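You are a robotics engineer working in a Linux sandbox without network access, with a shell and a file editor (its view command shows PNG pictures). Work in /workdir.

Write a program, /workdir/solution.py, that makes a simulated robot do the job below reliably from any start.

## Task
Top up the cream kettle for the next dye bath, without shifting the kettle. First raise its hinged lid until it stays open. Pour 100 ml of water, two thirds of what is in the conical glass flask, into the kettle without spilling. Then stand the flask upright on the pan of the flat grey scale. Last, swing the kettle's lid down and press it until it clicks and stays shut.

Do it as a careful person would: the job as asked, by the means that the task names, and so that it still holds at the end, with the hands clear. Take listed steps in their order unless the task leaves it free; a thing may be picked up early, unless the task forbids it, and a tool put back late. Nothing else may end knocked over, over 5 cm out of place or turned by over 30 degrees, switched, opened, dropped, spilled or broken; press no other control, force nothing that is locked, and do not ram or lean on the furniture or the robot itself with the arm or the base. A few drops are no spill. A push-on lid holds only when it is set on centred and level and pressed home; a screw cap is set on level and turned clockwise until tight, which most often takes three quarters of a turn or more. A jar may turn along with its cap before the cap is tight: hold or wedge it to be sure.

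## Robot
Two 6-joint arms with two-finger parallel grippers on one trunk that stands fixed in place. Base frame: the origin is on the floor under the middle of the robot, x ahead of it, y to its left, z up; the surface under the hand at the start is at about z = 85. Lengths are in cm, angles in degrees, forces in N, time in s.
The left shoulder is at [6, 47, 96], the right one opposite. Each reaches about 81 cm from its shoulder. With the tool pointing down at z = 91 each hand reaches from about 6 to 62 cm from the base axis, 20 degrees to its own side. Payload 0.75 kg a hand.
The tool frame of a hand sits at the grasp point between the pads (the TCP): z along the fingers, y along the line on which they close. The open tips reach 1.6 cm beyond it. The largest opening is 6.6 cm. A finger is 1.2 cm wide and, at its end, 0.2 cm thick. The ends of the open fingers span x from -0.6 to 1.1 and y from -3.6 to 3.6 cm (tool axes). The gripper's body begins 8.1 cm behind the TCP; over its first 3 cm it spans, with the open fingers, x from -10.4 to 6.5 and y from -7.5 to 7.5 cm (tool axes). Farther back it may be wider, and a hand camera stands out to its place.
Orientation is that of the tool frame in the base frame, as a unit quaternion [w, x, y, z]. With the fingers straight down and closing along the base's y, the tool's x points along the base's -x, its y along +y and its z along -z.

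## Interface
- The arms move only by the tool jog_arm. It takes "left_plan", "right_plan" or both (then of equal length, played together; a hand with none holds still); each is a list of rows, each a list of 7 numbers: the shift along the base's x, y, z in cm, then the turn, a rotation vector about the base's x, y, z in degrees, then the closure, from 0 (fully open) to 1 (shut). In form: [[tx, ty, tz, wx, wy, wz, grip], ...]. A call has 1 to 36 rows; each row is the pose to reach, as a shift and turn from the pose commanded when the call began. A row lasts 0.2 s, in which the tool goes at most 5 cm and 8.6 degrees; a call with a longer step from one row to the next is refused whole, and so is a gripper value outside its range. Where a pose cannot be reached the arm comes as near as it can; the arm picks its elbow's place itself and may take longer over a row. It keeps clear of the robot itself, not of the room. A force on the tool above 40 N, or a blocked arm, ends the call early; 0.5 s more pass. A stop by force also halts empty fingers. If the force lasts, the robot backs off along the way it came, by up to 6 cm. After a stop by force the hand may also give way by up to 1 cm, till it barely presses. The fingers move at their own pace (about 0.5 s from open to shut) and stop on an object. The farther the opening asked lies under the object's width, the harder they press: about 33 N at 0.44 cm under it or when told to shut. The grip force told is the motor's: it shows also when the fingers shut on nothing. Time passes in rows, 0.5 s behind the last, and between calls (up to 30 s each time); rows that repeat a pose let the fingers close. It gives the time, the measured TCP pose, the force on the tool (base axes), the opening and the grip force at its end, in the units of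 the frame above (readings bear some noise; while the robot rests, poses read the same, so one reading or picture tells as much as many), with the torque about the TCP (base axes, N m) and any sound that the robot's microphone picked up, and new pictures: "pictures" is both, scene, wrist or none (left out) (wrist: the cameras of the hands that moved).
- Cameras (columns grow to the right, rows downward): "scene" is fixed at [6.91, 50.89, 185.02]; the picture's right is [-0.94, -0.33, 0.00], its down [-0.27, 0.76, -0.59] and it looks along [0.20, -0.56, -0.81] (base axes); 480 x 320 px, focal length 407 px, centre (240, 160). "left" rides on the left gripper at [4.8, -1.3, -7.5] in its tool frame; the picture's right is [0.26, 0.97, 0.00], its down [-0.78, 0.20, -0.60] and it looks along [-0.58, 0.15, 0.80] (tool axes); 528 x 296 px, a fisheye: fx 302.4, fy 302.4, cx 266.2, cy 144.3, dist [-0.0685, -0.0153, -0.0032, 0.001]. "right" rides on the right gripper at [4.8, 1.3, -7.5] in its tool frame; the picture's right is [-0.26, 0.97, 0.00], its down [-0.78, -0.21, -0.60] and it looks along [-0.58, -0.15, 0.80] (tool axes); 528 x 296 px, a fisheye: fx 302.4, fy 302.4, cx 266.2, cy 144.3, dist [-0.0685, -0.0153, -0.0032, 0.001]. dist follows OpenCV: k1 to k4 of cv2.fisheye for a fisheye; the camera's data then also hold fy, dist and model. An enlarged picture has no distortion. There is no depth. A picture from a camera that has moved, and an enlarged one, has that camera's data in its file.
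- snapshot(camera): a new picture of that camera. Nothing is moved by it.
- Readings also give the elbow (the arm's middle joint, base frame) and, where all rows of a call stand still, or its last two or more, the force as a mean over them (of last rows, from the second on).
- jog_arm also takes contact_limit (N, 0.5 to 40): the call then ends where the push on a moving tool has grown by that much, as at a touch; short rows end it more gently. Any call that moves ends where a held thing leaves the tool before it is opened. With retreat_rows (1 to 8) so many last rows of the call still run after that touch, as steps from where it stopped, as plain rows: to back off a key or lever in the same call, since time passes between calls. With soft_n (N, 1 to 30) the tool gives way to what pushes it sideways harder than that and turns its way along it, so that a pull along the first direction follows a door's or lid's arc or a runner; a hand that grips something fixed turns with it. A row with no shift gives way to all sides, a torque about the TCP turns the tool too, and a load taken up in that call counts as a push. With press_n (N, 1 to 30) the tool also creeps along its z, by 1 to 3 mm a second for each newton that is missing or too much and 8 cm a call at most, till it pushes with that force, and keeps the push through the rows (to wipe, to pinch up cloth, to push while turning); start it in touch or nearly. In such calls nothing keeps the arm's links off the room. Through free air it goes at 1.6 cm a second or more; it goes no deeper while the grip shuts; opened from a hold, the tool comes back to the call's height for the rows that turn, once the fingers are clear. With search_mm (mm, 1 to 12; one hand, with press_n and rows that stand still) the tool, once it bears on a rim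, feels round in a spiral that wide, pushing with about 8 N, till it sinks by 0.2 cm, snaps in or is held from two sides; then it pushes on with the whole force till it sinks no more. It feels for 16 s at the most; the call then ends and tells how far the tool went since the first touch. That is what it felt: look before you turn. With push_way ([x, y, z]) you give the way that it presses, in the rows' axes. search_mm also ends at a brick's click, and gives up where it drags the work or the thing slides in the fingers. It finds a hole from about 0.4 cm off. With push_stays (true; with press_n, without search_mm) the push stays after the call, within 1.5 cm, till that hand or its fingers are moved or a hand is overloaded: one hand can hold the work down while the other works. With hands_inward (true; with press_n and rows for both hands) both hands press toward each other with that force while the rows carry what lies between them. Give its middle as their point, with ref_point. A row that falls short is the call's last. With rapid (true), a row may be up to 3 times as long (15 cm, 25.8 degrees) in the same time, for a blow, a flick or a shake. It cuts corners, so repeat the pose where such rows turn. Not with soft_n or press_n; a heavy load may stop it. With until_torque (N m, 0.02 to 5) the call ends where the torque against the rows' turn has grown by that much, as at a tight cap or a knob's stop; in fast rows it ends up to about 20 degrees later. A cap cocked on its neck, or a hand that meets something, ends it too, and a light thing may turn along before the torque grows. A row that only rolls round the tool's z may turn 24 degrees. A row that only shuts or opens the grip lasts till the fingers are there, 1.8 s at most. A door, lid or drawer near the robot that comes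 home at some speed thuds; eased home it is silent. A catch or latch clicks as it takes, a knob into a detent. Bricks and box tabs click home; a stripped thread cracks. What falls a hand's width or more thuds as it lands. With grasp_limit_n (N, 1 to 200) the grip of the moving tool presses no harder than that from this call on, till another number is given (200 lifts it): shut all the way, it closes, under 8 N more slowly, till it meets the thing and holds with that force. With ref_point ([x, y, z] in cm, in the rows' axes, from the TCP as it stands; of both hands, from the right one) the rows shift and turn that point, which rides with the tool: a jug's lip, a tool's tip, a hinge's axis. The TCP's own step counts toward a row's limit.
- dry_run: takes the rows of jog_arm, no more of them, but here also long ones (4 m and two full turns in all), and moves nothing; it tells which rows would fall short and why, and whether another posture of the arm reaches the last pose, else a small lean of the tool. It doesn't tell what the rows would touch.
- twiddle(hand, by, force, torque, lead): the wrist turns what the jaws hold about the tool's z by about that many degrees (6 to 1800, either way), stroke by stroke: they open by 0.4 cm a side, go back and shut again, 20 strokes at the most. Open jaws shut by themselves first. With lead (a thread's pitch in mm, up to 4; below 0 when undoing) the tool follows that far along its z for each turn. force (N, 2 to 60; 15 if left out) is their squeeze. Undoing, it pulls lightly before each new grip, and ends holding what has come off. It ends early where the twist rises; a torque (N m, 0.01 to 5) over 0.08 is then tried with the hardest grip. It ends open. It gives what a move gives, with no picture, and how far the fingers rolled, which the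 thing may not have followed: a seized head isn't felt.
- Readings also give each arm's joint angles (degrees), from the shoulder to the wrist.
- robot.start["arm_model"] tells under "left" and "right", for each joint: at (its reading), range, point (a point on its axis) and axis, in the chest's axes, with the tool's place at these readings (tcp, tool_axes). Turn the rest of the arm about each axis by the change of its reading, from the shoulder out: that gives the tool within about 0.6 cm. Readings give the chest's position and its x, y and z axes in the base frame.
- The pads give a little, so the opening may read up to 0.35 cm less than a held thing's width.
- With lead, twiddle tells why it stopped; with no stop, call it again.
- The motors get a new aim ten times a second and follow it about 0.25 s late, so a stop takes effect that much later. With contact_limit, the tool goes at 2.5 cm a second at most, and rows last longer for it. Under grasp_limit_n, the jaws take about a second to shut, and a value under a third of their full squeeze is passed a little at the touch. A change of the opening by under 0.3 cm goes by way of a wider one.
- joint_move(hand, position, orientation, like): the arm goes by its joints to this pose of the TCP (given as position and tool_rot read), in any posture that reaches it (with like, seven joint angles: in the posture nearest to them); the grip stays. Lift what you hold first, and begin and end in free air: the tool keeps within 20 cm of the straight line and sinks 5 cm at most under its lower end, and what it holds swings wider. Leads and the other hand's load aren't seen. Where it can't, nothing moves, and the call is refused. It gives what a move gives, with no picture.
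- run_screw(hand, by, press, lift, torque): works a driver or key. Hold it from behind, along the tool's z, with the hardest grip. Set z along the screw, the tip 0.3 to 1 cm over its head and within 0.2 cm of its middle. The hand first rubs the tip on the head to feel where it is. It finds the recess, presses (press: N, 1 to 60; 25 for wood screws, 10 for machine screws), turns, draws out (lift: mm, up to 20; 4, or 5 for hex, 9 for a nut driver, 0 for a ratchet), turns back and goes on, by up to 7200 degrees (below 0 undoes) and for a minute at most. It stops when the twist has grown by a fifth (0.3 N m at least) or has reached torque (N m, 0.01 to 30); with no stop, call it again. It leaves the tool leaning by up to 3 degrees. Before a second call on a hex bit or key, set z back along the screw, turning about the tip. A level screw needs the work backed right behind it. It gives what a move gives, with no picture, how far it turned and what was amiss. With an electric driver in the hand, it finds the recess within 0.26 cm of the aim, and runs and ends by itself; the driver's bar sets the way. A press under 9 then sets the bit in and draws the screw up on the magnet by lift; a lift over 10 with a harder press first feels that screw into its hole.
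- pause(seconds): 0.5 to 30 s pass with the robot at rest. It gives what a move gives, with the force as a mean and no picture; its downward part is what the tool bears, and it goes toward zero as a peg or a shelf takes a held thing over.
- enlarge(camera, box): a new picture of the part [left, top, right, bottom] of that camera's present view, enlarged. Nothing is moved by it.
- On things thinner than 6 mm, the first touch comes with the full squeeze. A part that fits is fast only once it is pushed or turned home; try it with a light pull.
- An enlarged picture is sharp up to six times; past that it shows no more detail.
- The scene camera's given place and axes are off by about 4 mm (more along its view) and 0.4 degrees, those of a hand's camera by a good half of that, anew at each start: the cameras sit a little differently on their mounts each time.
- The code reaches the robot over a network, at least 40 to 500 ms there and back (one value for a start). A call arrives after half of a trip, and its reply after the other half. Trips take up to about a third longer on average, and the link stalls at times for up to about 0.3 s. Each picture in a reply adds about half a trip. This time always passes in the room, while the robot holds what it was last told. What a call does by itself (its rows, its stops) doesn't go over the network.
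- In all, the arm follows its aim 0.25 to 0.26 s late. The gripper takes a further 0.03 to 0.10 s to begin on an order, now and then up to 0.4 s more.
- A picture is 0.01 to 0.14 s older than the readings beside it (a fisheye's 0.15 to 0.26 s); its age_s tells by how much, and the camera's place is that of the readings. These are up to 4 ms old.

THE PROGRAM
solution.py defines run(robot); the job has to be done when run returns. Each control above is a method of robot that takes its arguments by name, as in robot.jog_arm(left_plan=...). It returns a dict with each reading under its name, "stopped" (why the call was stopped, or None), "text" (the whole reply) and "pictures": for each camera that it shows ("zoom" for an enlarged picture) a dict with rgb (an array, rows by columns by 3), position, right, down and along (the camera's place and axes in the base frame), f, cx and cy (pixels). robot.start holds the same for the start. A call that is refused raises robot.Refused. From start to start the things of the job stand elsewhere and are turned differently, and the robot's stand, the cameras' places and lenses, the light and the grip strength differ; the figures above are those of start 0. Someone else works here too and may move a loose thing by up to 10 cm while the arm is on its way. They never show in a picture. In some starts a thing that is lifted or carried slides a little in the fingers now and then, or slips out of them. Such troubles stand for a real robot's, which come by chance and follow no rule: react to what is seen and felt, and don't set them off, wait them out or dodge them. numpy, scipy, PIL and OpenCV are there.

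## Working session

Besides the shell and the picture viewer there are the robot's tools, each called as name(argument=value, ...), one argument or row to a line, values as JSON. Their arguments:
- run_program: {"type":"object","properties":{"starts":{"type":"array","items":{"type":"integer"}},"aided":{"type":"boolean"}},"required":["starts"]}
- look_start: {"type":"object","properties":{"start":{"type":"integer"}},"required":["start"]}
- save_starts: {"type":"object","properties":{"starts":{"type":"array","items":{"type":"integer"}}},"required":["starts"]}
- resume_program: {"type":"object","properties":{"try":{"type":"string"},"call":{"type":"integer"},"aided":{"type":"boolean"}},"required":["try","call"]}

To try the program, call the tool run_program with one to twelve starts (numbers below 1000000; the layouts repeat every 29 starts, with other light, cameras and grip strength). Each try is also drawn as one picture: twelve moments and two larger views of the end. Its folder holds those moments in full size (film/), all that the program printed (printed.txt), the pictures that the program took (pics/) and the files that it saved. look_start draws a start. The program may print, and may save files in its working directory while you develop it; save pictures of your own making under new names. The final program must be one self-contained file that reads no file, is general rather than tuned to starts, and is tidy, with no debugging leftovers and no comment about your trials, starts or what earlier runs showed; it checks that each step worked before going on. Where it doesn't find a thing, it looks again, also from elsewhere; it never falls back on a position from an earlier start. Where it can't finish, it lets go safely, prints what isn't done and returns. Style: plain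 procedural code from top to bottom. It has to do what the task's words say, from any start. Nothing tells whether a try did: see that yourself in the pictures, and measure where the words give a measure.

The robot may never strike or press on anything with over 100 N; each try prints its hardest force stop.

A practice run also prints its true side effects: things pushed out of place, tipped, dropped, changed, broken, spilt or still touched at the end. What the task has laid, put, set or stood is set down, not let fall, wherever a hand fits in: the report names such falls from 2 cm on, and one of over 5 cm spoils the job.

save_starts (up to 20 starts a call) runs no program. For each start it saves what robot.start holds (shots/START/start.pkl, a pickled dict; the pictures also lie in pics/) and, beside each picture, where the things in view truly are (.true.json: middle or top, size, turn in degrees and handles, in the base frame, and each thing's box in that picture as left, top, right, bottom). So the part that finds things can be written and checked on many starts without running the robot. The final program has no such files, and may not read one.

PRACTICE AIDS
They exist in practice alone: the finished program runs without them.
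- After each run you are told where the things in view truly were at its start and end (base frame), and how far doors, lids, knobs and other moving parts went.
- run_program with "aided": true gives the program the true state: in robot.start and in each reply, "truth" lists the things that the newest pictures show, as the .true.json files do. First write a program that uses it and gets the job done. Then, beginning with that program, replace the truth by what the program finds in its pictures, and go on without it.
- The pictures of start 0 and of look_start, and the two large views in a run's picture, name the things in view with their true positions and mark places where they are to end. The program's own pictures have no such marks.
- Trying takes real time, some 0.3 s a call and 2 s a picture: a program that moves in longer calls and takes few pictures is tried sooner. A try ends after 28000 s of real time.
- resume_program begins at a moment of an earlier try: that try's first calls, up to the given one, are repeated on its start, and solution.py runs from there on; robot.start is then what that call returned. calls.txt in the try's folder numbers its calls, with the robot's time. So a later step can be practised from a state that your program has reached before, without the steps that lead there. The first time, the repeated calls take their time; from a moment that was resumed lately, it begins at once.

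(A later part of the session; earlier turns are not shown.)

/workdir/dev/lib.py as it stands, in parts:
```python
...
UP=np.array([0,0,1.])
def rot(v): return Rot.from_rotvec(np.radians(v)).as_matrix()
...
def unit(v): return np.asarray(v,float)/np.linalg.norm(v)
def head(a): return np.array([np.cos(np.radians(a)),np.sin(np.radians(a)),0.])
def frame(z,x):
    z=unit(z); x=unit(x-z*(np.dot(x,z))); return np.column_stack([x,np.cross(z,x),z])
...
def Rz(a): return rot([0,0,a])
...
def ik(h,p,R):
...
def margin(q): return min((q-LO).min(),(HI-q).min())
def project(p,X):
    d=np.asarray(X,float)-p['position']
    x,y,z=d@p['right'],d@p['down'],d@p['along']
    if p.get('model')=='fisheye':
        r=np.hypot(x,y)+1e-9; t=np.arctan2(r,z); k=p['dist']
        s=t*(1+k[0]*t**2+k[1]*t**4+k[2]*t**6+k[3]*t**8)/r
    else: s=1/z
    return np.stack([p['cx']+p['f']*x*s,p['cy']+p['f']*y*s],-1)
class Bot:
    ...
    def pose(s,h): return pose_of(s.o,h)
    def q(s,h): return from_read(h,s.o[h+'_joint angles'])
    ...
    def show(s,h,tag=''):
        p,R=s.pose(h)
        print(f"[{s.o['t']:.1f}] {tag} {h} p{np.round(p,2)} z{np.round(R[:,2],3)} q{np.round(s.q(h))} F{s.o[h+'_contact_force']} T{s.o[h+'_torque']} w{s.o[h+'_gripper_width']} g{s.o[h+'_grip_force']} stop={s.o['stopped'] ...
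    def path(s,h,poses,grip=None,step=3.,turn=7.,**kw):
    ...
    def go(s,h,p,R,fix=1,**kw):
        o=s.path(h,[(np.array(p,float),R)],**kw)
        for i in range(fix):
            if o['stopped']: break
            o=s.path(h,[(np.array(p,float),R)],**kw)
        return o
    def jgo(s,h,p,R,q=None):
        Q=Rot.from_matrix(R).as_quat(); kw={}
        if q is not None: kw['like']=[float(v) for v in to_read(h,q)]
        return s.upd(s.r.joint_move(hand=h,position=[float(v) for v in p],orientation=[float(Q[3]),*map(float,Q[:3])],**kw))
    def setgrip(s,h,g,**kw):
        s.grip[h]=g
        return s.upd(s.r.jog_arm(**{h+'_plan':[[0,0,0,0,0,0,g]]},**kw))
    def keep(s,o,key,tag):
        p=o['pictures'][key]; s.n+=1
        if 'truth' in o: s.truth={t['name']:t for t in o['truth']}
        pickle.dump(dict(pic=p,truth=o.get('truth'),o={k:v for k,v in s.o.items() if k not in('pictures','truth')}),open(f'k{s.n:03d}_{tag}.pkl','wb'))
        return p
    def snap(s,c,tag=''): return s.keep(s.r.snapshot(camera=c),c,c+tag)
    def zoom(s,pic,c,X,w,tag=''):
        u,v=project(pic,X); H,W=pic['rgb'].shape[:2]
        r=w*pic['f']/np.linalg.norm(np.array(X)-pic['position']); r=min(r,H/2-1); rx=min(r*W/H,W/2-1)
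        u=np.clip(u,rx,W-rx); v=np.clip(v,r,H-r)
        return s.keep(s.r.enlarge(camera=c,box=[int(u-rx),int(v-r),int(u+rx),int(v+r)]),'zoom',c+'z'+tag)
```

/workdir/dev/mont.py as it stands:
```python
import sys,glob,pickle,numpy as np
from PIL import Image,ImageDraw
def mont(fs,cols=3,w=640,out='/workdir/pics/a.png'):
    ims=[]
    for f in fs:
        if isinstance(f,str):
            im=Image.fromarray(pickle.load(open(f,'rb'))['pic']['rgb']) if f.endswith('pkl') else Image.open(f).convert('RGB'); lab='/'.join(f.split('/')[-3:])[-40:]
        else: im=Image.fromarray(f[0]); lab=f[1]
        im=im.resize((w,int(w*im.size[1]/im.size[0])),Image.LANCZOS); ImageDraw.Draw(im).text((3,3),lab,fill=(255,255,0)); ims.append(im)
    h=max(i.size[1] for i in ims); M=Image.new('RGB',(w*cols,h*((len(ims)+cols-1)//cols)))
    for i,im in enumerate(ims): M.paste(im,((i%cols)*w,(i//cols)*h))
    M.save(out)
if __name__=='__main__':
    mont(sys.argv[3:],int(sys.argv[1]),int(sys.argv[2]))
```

View /workdir/pics/a.png

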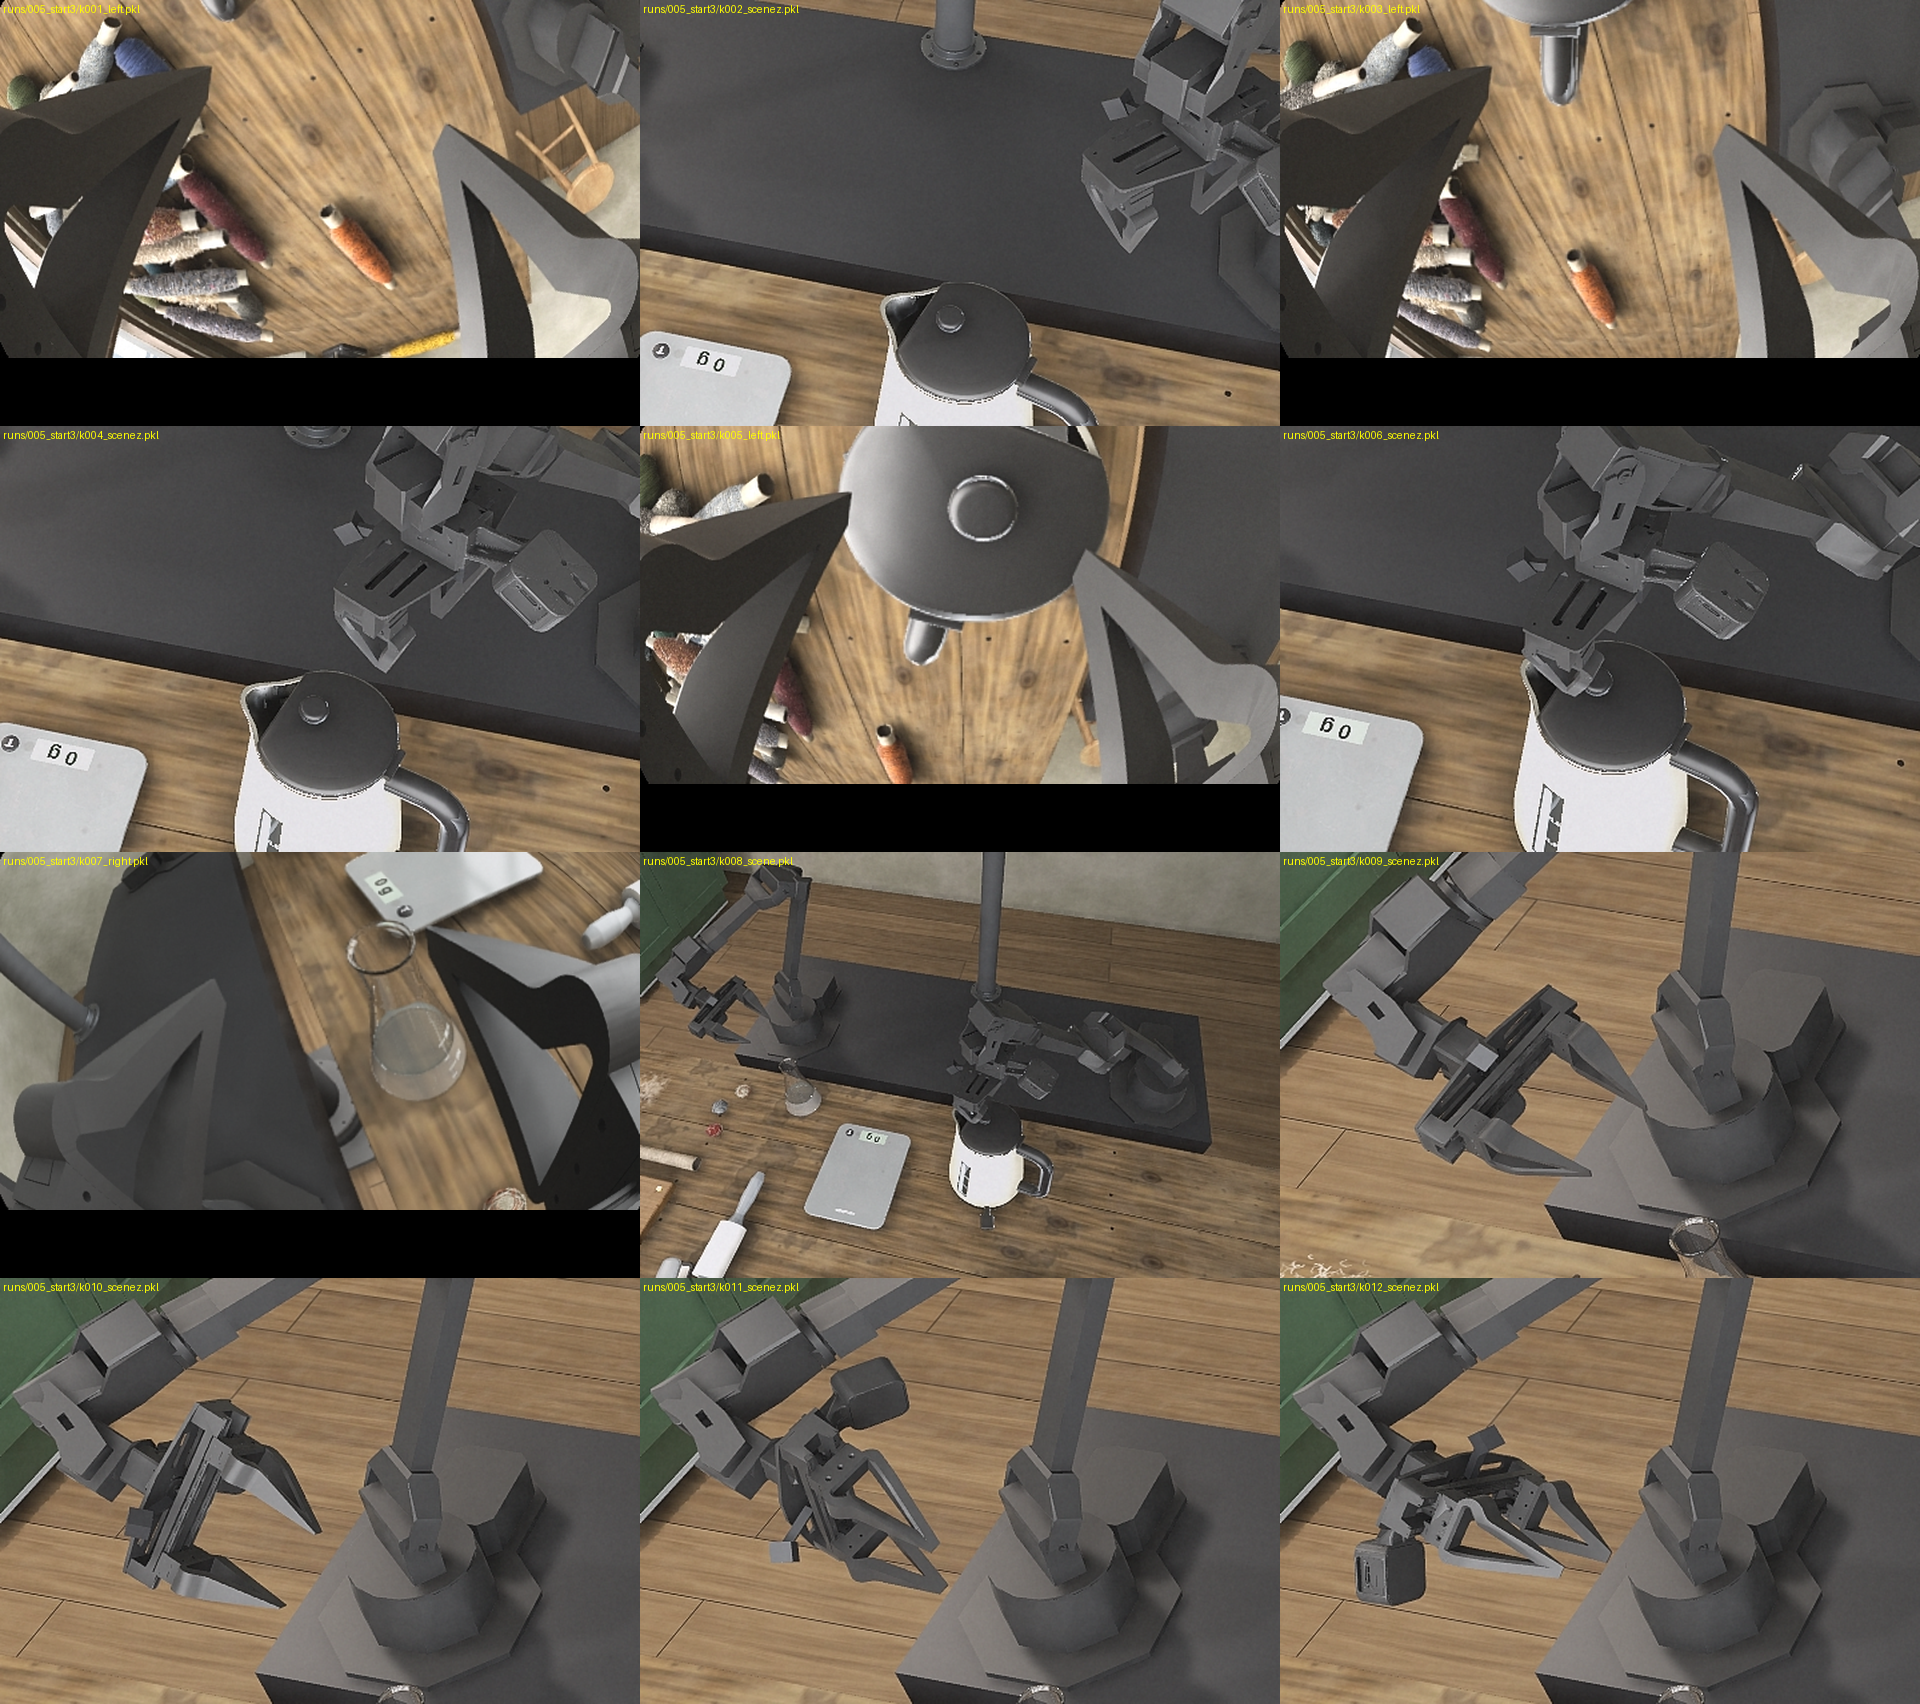

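```bash
cd /workdir; cat > dev/e2.py <<'E'
def run(robot):
    b=Bot(robot); T={t['name']:t for t in robot.start['truth']}
    sc=robot.start['pictures']['scene']
    L=T['kettle lid']; knob=np.array(L['handles'][0]); piv=np.array(L['pivot']); c=np.array(L['centre']); u=unit(piv-c); ax=np.cross(UP,u)
    def R_(az,tilt,flip=1):
        z=-(np.cos(np.radians(tilt))*UP+np.sin(np.radians(tilt))*head(az)); return frame(z,flip*head(az)-flip*0.01*UP)
    # side views
    b.go('left',[32,40,120],R_(150,40),fix=0)
    for az,back,dz in ((160,8,6),(160,8,2),(120,8,1.5),(90,6,2)):
        R=R_(az,45); p=knob+back*head(az)+UP*dz
        print([q.round() for q in ik('left',p,R)])
        b.go('left',p,R); b.show('left'); pl=b.snap('left'); b.zoom(pl,'left',c+UP,5)
    R=R_(145,30)
    b.go('left',knob-R[:,2]*8,R); b.go('left',knob-R[:,2]*4,R); b.show('left'); b.snap('left')
    b.go('left',knob-R[:,2]*0.9,R,step=1); b.show('left'); b.snap('left'); b.zoom(sc,'scene',knob,8)
    b.setgrip('left',1,grasp_limit_n=15); b.show('left'); b.snap('left')
    p0,R0=b.pose('left')
    for a in (3,6,10,15,22,30,40,50,60,70,78):
        M=rot(ax*a); p=piv+M@(p0-piv); R=M@R0
        b.go('left',p,R,fix=0,step=0.5,turn=3); b.show('left',str(a)); b.snap('left'); print(b.truth['kettle lid']['now'],b.truth['kettle']['centre'])
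    b.zoom(sc,'scene',knob,12)
    b.setgrip('left',0); b.snap('left');print(b.truth['kettle lid']['now'])
    b.go('left',p-R[:,2]*6,R); b.snap('left');print(b.truth['kettle lid']['now'])
    b.zoom(sc,'scene',knob,12)
E
cat dev/lib.py dev/e2.py > solution.py
```

```text
(no output)
```

run_program(
  starts=[3],
  aided=true,
)

```text
start 3: the program ran to its end; ended at 58 s after 57 calls; force stops 1, the hardest at 40 N; side effects: none; picture: runs/006_start3/film.png
truly, at the start (base frame, cm): kettle lid middle [38.0, 11.5, 104.9], turned to -0.0 degrees (shut 0.0, open 82.0); conical flask middle [28.9, -35.0, 92.2], turned 40.0 degrees; kettle middle [38.9, 14.2, 94.8], turned 72.0 degrees; yarn scale pan top [45.8, -15.0, 86.8], turned -90.0 degrees; wad of wool waste middle [29.5, -50.5, 85.7], turned 10.0 degrees; wad of wool waste middle [35.0, -53.5, 85.7], turned -40.0 degrees; wad of wool waste middle [41.0, -51.5, 85.7], turned -90.0 degrees; empty paper tube middle [50.0, -64.0, 86.4], turned 90.0 degrees; yarn scale tare button middle [35.4, -20.5, 86.9], slid to -0.0 (shut 0.0, open 0.2); lint roller middle [60.2, -34.9, 87.6], turned 0.0 degrees; threaded madder yarn cop middle [70.0, -59.0, 101.8], turned -90.0 degrees; rust yarn cop middle [53.5, 72.5, 87.6], turned 83.0 degrees
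truly, at the end (base frame, cm): kettle lid middle [36.2, 11.0, 104.9], turned to -0.0 degrees (shut 0.0, open 82.0); conical flask middle [28.9, -35.0, 92.2], turned 40.0 degrees; kettle middle [37.7, 13.3, 94.8], turned 57.0 degrees; yarn scale pan top [45.8, -15.0, 86.8], turned -90.0 degrees; kettle switch middle [47.2, 10.1, 87.2], turned to 0.0 degrees (shut 0.0, open 14.0); wad of wool waste middle [29.5, -50.5, 85.7], turned 10.0 degrees; wad of wool waste middle [35.0, -53.5, 85.7], turned -40.0 degrees; wad of wool waste middle [41.0, -51.5, 85.7], turned -90.0 degrees; navy yarn ball middle [60.6, 22.6, 87.3], turned -173.0 degrees; empty paper tube middle [50.0, -64.0, 86.4], turned 90.0 degrees; yarn scale tare button middle [35.4, -20.5, 86.9], slid to -0.0 (shut 0.0, open 0.2); lint roller middle [60.2, -34.9, 87.6], turned 0.0 degrees; silver marl yarn cop middle [73.7, 23.2, 91.9], turned 83.0 degrees; denim heather yarn cop middle [70.5, 18.5, 87.5], turned -70.0 degrees; shaggy cream yarn cop middle [73.6, 30.2, 90.1], turned 66.0 degrees; threaded madder yarn cop middle [70.0, -59.0, 101.8], turned -90.0 degrees
truly, parts that move: kettle lid turns from 0 (shut) to 82 (open) degrees: -0 at the start, -0 to 69 on the way, -0 at the end; yarn scale tare button slides from 0 (shut) to 2 (open) mm: -0 at the start, -0 to -0 on the way, -0 at the end; kettle switch turns from 0 (shut) to 14 (open) degrees: -0 at the start, -0 to -0 on the way, 0 at the end
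5, -0.15] w2.13 g14.3 stop=None ["left joints allow a turn about the tool's z of: [190.0, -150.0]"]
8.0 [38.9, 14.3, 94.8]
[37.5] 15 left p[ 37.56  10.97 109.6 ] z[ 0.341 -0.5   -0.796] q[-46.  11.  80.  -7.  52. -13.] F[8.8, -14.2, 6.9] T[0.28, -0.08, -0.09] w2.13 g13.6 stop=None ["left joints allow a turn about the tool's z of: [180.0, -160.0]"]
13.0 [38.8, 14.3, 94.8]
[39.4] 22 left p[ 37.8   11.56 110.56] z[ 0.316 -0.589 -0.744] q[-43.   9.  82. -17.  49.  -7.] F[11.6, -13.9, 9.6] T[0.37, -0.02, -0.19] w2.13 g13.8 stop=None ["left joints allow a turn about the tool's z of: [180.0, -160.0]"]
20.3 [38.8, 14.3, 94.8]
[41.2] 30 left p[ 38.14  12.44 111.59] z[ 0.283 -0.687 -0.669] q[-38.   7.  86. -30.  47.   2.] F[13.5, -12.5, 12.8] T[0.46, -0.23, -0.22] w2.13 g13.7 stop=None ["left joints allow a turn about the tool's z of: [170.0, -170.0]"]
27.6 [38.7, 14.3, 94.8]
[43.3] 40 left p[ 38.18  13.44 112.54] z[ 0.257 -0.796 -0.549] q[-33.   5.  91. -48.  46.  14.] F[13.4, -10.2, 16.1] T[0.42, -0.26, -0.18] w2.17 g14.9 stop=None ["left joints allow a turn about the tool's z of: [160.0, -180.0]"]
35.9 [38.4, 14.1, 94.9]
[45.5] 50 left p[ 38.62  14.66 113.3 ] z[ 0.22  -0.876 -0.428] q[-28.   4.  95. -64.  48.  24.] F[9.6, -9.5, 18.4] T[0.36, -0.6, 0.54] w2.17 g14.8 stop=None ["left joints allow a turn about the tool's z of: [150.0, -200.0]"]
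44.2 [38.2, 14.0, 94.9]
[47.5] 60 left p[ 38.85  15.89 113.81] z[ 0.199 -0.938 -0.283] q[-23.   4.  99. -80.  53.  35.] F[7.1, -6.3, 24.2] T[0.53, -0.42, 0.52] w2.17 g15.6 stop=None ["left joints allow a turn about the tool's z of: [140.0, -210.0]"]
52.3 [37.7, 13.8, 95.0]
[49.5] 70 left p[ 39.46  17.32 114.11] z[ 0.192 -0.973 -0.126] q[-19.   6. 104. -93.  59.  43.] F[4.5, -4.2, 34.1] T[0.83, -0.02, 0.54] w2.2 g15.3 stop=None ["left joints allow a turn about the tool's z of: [130.0, -210.0]"]
62.7 [37.5, 13.8, 95.0]
[51.6] 78 left p[ 40.03  18.05 114.22] z[ 0.191 -0.98  -0.049] q[-17.   7. 105. -98.  63.  45.] F[2.0, -0.3, -1.8] T[-0.29, -0.01, -0.16] w2.17 g14.9 stop=stopped in row 4 (left hand): the force on the tool passed its limit at 40 N (the readings are from after the stop); the commanded pose is now the measured one ["left joints allow a turn about the tool's z of: [130.0, -220.0]", 'stops so far: 1, the hardest at 40 N', 'stopped in row 4 (left hand): the force on the tool passed its limit at 40 N (the readings are from after the stop); the commanded pose is now the measured one']
69.0 [37.5, 13.7, 95.0]
-0.0
-0.0
```

```bash
cd /workdir; cut -c1-190 runs/006_start3/printed.txt | head -24; python3 dev/mont.py 4 490 runs/006_start3/k00*.pkl runs/006_start3/k01[0-3]*.pkl runs/006_start3/k01[79]*.pkl runs/006_start3/k02[2-9]*.pkl
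```

```text
[array([-70.,   2.,  86.,  37.,  64., -58.]), array([ -70.,    2.,   86., -143.,  -64.,  122.])]
[6.1]  left p[ 29.79  12.51 113.24] z[ 0.668 -0.244 -0.703] q[-70.   3.  86.  38.  64. -59.] F[-3.7, 11.1, -8.8] T[-0.17, -0.16, -0.2] w6.61 g0.1 stop=None ["left joints allow a turn about t
[array([-70.,   3.,  93.,  40.,  58., -64.]), array([ -70.,    3.,   93., -140.,  -58.,  116.])]
[9.3]  left p[ 29.96  12.79 109.18] z[ 0.664 -0.239 -0.709] q[-70.   3.  93.  39.  58. -63.] F[-0.4, -3.7, 6.3] T[0.22, 0.21, 0.24] w6.61 g0.1 stop=None ["left joints allow a turn about the 
[array([-41.,  -5., 102., -20.,  41.,  29.]), array([ -41.,   -5.,  102.,  160.,  -41., -151.])]
[13.3]  left p[ 33.55  16.92 108.19] z[ 0.338 -0.612 -0.715] q[-41.  -4. 102. -21.  42.  30.] F[7.1, -7.3, 1.5] T[0.16, 0.07, -0.08] w6.61 g0.1 stop=None ["left joints allow a turn about the
[array([-28.,  11.,  84., -43.,  67.,  73.]), array([ -28.,   11.,   84.,  137.,  -67., -107.])]
[17.0]  left p[ 37.56  16.05 109.25] z[-0.004 -0.713 -0.701] q[-28.  11.  84. -43.  67.  73.] F[-11.3, 7.5, -5.3] T[-0.02, 0.21, -0.11] w6.61 g0.1 stop=None ["left joints allow a turn about 
[23.9]  left p[ 35.79  11.19 110.64] z[ 0.412 -0.29  -0.863] q[-54.  13.  73.  10.  66. -21.] F[1.0, -1.6, 7.0] T[0.2, 0.29, 0.04] w6.61 g0.1 stop=None ["left joints allow a turn about the t
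[27.0]  left p[ 37.31  10.2  107.75] z[ 0.407 -0.284 -0.868] q[-53.  17.  74.  10.  62. -21.] F[1.4, -3.8, 5.9] T[0.29, 0.1, 0.13] w6.61 g0.1 stop=None ["left joints allow a turn about the t
[31.0]  left p[ 37.18  10.03 107.57] z[ 0.403 -0.289 -0.868] q[-54.  17.  74.  10.  61. -21.] F[0.9, -5.5, 3.8] T[0.43, 0.06, 0.05] w2.17 g15.8 stop=None ["left joints allow a turn about the
[32.5] 3 left p[ 37.24  10.03 107.6 ] z[ 0.387 -0.32  -0.865] q[-52.  16.  75.   8.  60. -20.] F[4.6, -12.8, 9.0] T[0.6, 0.03, 0.1] w2.17 g14.2 stop=None ["left joints allow a turn about the
0.6 [38.9, 14.2, 94.8]
[34.2] 6 left p[ 37.36  10.21 108.23] z[ 0.37  -0.38  -0.848] q[-51.  15.  76.   3.  57. -18.] F[7.0, -15.0, 8.4] T[0.45, -0.03, -0.04] w2.13 g14.5 stop=None ["left joints allow a turn about
4.5 [38.9, 14.2, 94.8]
[35.8] 10 left p[ 37.43  10.55 108.8 ] z[ 0.366 -0.428 -0.826] q[-49.  13.  78.  -0.  55. -17.] F[10.5, -16.5, 7.8] T[0.33, 0.05, -0.15] w2.13 g14.3 stop=None ["left joints allow a turn abou
8.0 [38.9, 14.3, 94.8]
[37.5] 15 left p[ 37.56  10.97 109.6 ] z[ 0.341 -0.5   -0.796] q[-46.  11.  80.  -7.  52. -13.] F[8.8, -14.2, 6.9] T[0.28, -0.08, -0.09] w2.13 g13.6 stop=None ["left joints allow a turn abou
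13.0 [38.8, 14.3, 94.8]
[39.4] 22 left p[ 37.8   11.56 110.56] z[ 0.316 -0.589 -0.744] q[-43.   9.  82. -17.  49.  -7.] F[11.6, -13.9, 9.6] T[0.37, -0.02, -0.19] w2.13 g13.8 stop=None ["left joints allow a turn abo
20.3 [38.8, 14.3, 94.8]
[41.2] 30 left p[ 38.14  12.44 111.59] z[ 0.283 -0.687 -0.669] q[-38.   7.  86. -30.  47.   2.] F[13.5, -12.5, 12.8] T[0.46, -0.23, -0.22] w2.13 g13.7 stop=None ["left joints allow a turn ab
27.6 [38.7, 14.3, 94.8]
[43.3] 40 left p[ 38.18  13.44 112.54] z[ 0.257 -0.796 -0.549] q[-33.   5.  91. -48.  46.  14.] F[13.4, -10.2, 16.1] T[0.42, -0.26, -0.18] w2.17 g14.9 stop=None ["left joints allow a turn ab
```

View /workdir/pics/a.png

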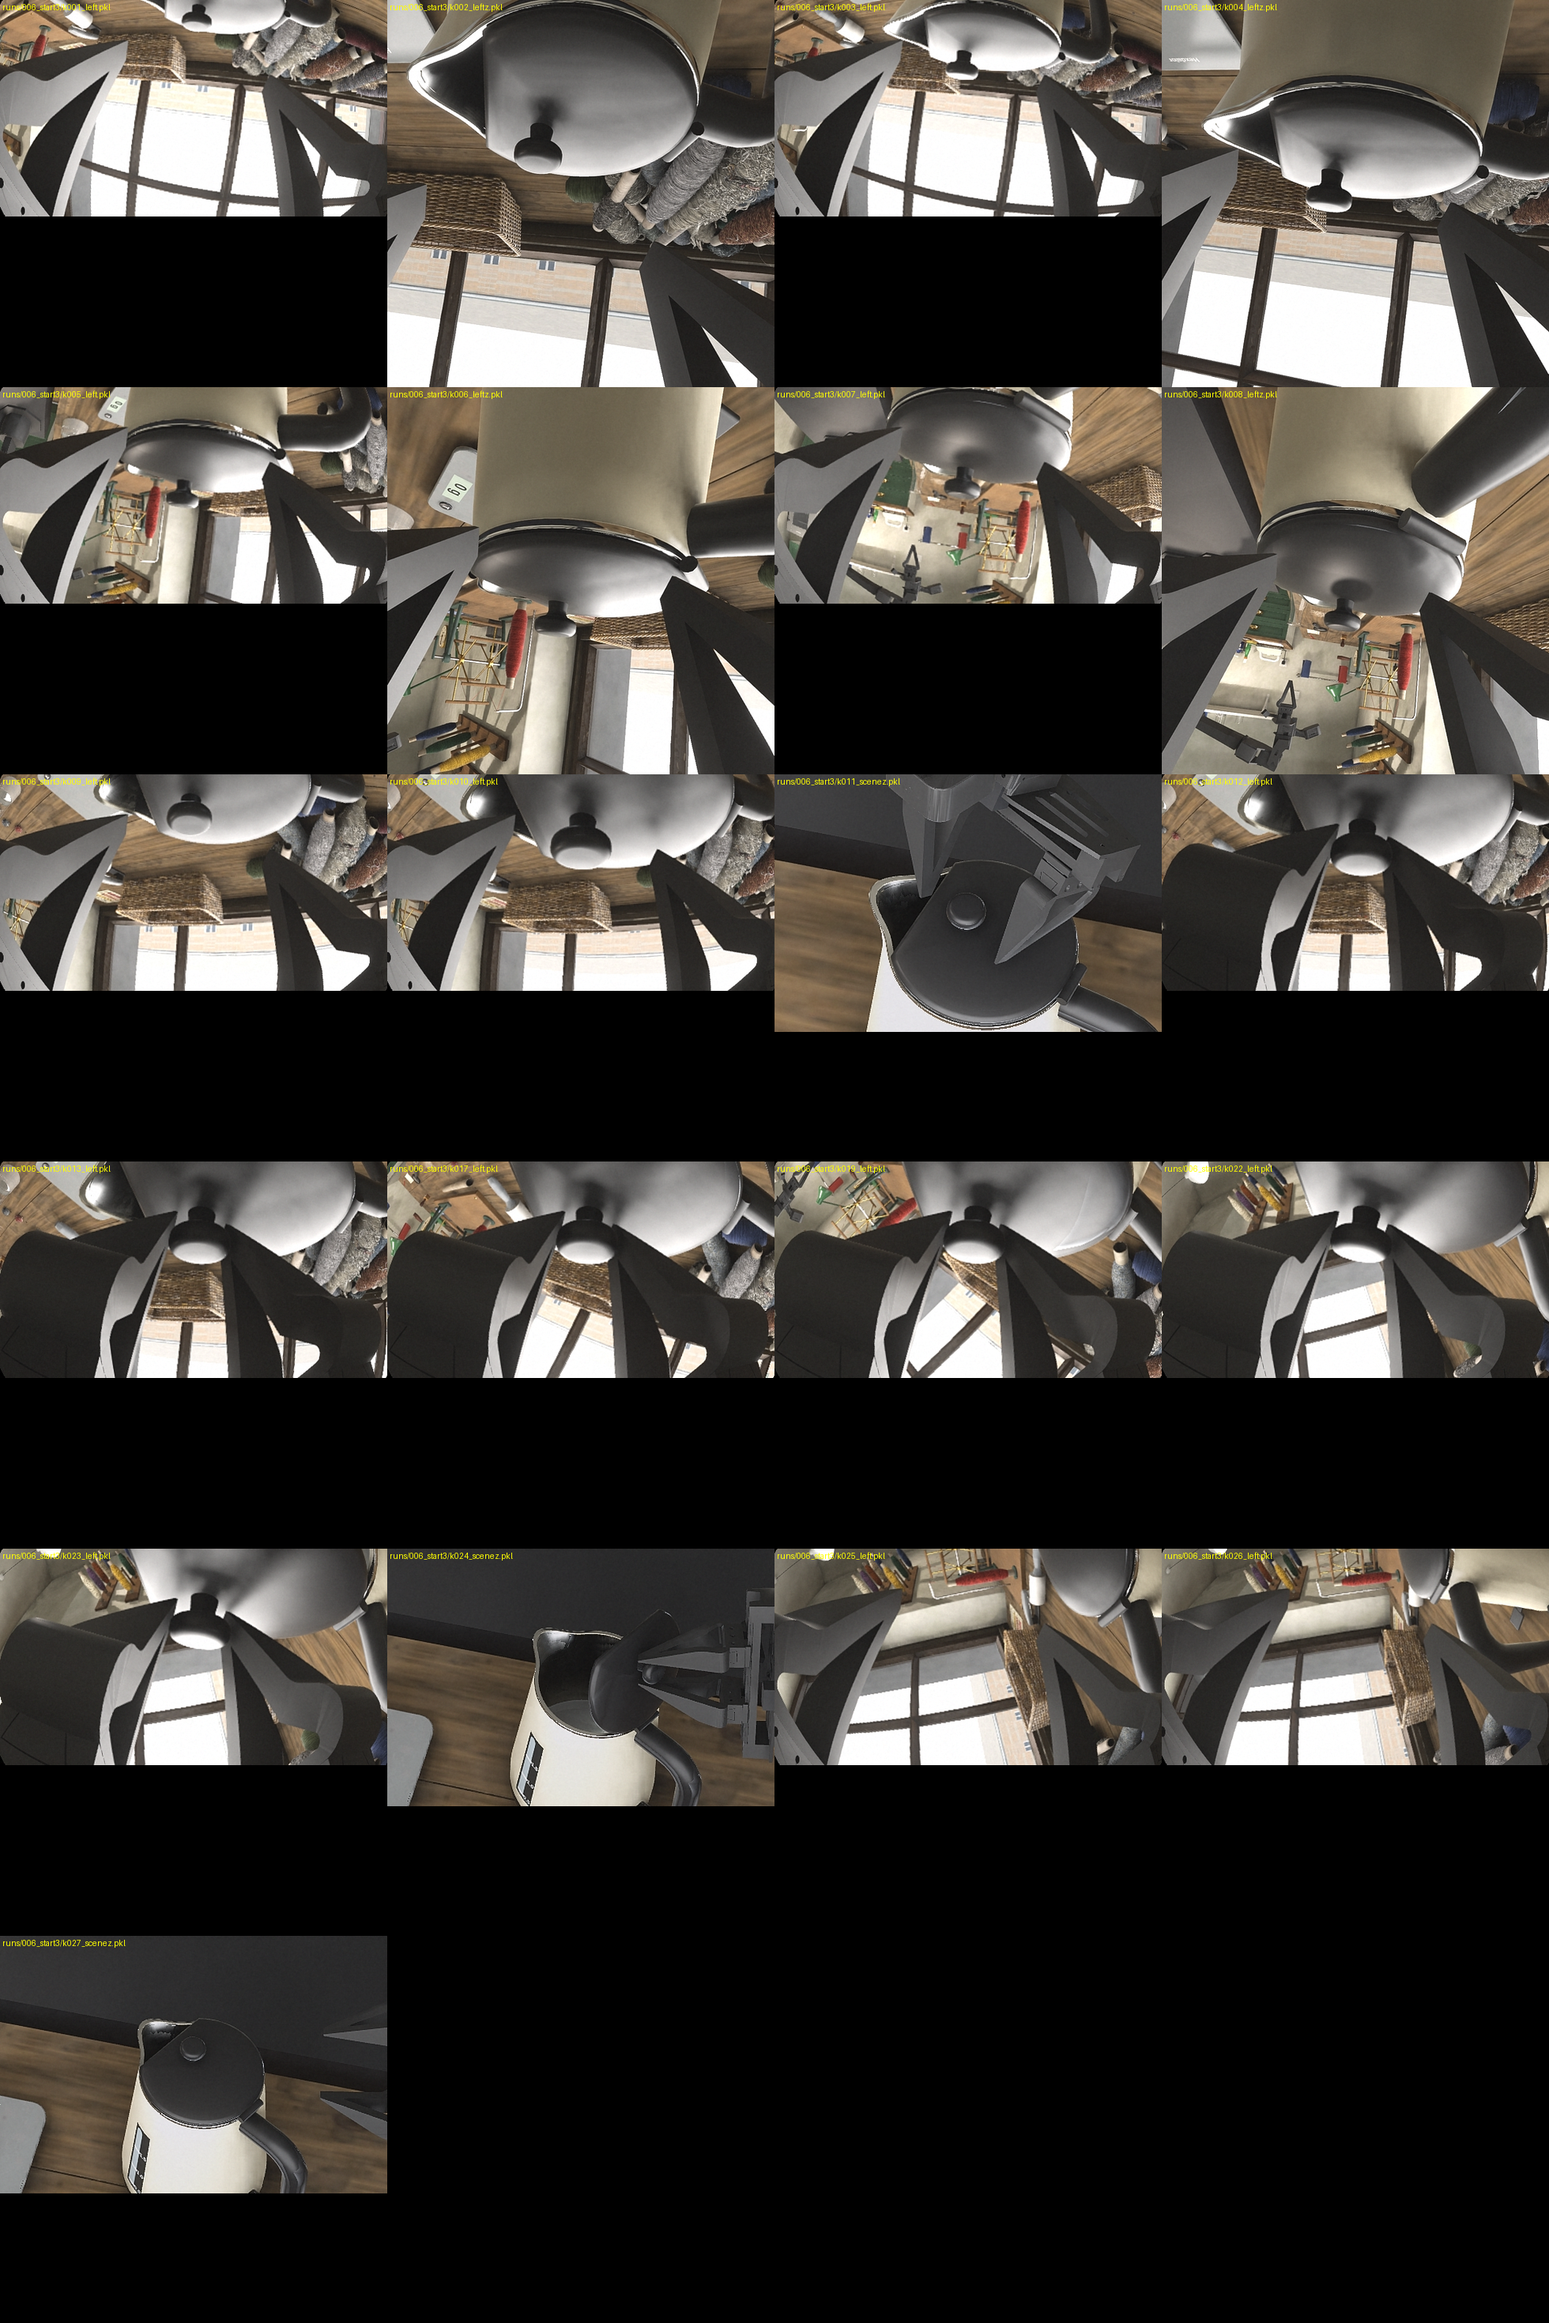

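```bash
cd /workdir; cat > dev/boxes.py <<'E'
import sys; sys.path.insert(0,'/workdir/dev')
from lib import *
import json,itertools
from scipy.optimize import least_squares
def corners(t):
    s=np.array(t['size'])/2; R=Rz(t['yaw'])
    return np.array(t['centre'])+(np.array(list(itertools.product([-1,1],repeat=3)))*s)@R.T
def moved(p,d,about=None):
    q=dict(p); M=rot(d[3:]); c=p['position'] if about is None else about
    q['position']=c+M@(p['position']-c)+d[:3]
    for k in('right','down','along'): q[k]=M@p[k]
    return q
if __name__=='__main__':
  for s in (0,3,5):
    d=pickle.load(open(f'shots/{s}/start.pkl','rb'))
    for c in ('right','scene'):
        p=d['pictures'][c]
        for t in json.load(open(f'shots/{s}/pics/000_{c}.true.json'))['things']:
            if 'box' in t and t.get('tilt')==0:
                uv=project(p,corners(t)); print(s,c,t['name'],t['box'],np.r_[uv.min(0),uv.max(0)].round(1))
E
python3 dev/boxes.py
```

```text
0 right conical flask [323, -38, 427, 42] [321.9 -46.4 462.8  79. ]
0 right kettle [510, -28, 562, 72] [532.9 -32.3 593.4 117.7]
0 right wad of wool waste [255, -23, 285, 5] [261.4 -27.4 296.6   5. ]
0 right wad of wool waste [245, 22, 274, 50] [249.7  16.6 283.7  50.2]
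0 right wad of wool waste [272, 60, 299, 85] [277.8  55.8 306.8  85.7]
0 right threaded madder yarn cop [268, 223, 310, 369] [268.9 215.5 310.2 369.2]
0 scene conical flask [240, 82, 266, 129] [236.5  75.2 272.8 132.6]
0 scene kettle [132, 186, 205, 275] [111.4 168.9 230.7 305.9]
0 scene wad of wool waste [266, 92, 277, 102] [266.1  92.4 276.9 103.1]
0 scene wad of wool waste [235, 83, 246, 91] [234.6  82.2 246.4  93.5]
0 scene threaded madder yarn cop [156, 0, 177, 53] [149.4 -26.6 181.8  57.4]
3 right conical flask [336, -77, 447, 4] [309.9 -79.2 454.   44.9]
3 right kettle [544, 11, 555, 40] [526.2 -17.8 596.4 116.7]
3 right wad of wool waste [244, -24, 275, 3] [219.5 -18.1 254.9  15.3]
3 right wad of wool waste [239, 20, 268, 46] [210.7  26.8 243.9  59.7]
3 right wad of wool waste [269, 55, 297, 80] [239.5  64.  269.   94.2]
3 right threaded madder yarn cop [271, 211, 307, 355] [234.4 220.3 277.1 370.1]
3 scene conical flask [104, 155, 136, 199] [ 94.3 144.6 141.  202.3]
3 scene kettle [232, 188, 310, 269] [220.  171.6 328.6 289.6]
3 scene wad of wool waste [71, 175, 83, 185] [ 71.5 173.4  85.8 184.2]
3 scene wad of wool waste [54, 186, 66, 197] [ 54.1 183.8  69.3 198. ]
3 scene wad of wool waste [49, 203, 62, 214] [ 49.1 201.4  65.8 214.6]
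5 right conical flask [317, -47, 417, 32] [307.2 -50.5 429.1  44.2]
5 right kettle [504, -37, 564, 80] [513.9 -42.7 595.2 109. ]
5 right wad of wool waste [225, -23, 258, 5] [218.7 -19.6 254.1  13.7]
5 right wad of wool waste [212, 20, 241, 48] [209.9  25.3 243.1  58.1]
5 right wad of wool waste [236, 60, 262, 85] [238.8  62.4 268.3  92.6]
5 right threaded madder yarn cop [205, 219, 252, 364] [234.1 219.  276.9 369.2]
5 scene conical flask [92, 161, 124, 211] [ 72.8 152.7 126.  215. ]
5 scene kettle [224, 171, 283, 274] [204.7 167.4 286.6 294.7]
5 scene wad of wool waste [68, 183, 80, 192] [ 61.9 181.7  77.8 193. ]
5 scene wad of wool waste [47, 191, 60, 201] [ 42.9 189.8  57.  203.1]
5 scene wad of wool waste [38, 206, 51, 216] [ 31.7 204.7  49.8 218.3]
```

```bash
cd /workdir; cat > dev/e3.py <<'E'
def aim(h,cam,at,roll=0):
    """tool pose that puts the hand camera (on top) at cam, looking at 'at'"""
    s=1 if h=='left' else -1
    C=np.column_stack([[0.26*s,0.97,0],[-0.78,0.2*s,-0.6],[-0.58,0.15*s,0.8]]); C=Rot.from_matrix(C).as_matrix()
    a=unit(at-cam); r=unit(np.cross(a,UP)); W=np.column_stack([r,np.cross(a,r),a])@Rz(roll)
    R=W@C.T
    return cam-R@np.array([4.8,-1.3*s,-7.5]),R
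def best(b,h,p,R):
    qs=[q for q in ik(h,p,R) if margin(q)>3]
    return min(qs,key=lambda q:np.abs(q-b.q(h)).sum()) if qs else None
def run(robot):
    b=Bot(robot); T={t['name']:t for t in robot.start['truth']}
    sc=robot.start['pictures']['scene']
    L=T['kettle lid']; knob=np.array(L['handles'][0]); piv=np.array(L['pivot']); c=np.array(L['centre']); u=unit(piv-c); ax=np.cross(UP,u)
    F=np.array(T['conical flask']['centre']); P=np.array(T['yarn scale pan']['top'])
    b.keep(robot.start,'scene','scene')
    b.zoom(sc,'scene',c-UP*8,15,'K'); b.zoom(sc,'scene',c,8,'L'); b.zoom(sc,'scene',F,9,'F'); b.zoom(sc,'scene',P,13,'S')
    A=np.degrees(np.arctan2(47-c[1],6-c[0]))
    for az,el,d in ((A,55,24),(A+35,45,20),(A,35,20),(A-35,55,20)):
        p,R=aim('left',c+d*(np.cos(np.radians(el))*head(az)+np.sin(np.radians(el))*UP),c-UP*5)
        q=best(b,'left',p,R)
        if q is None: print('no',az,el); continue
        if np.abs(q-b.q('left')).max()>80: b.jgo('left',p+UP*0,R,q)
        b.go('left',p,R,fix=0); b.show('left'); b.snap('left','K')
E
cat dev/lib.py dev/e3.py > solution.py
```

```text
(no output)
```

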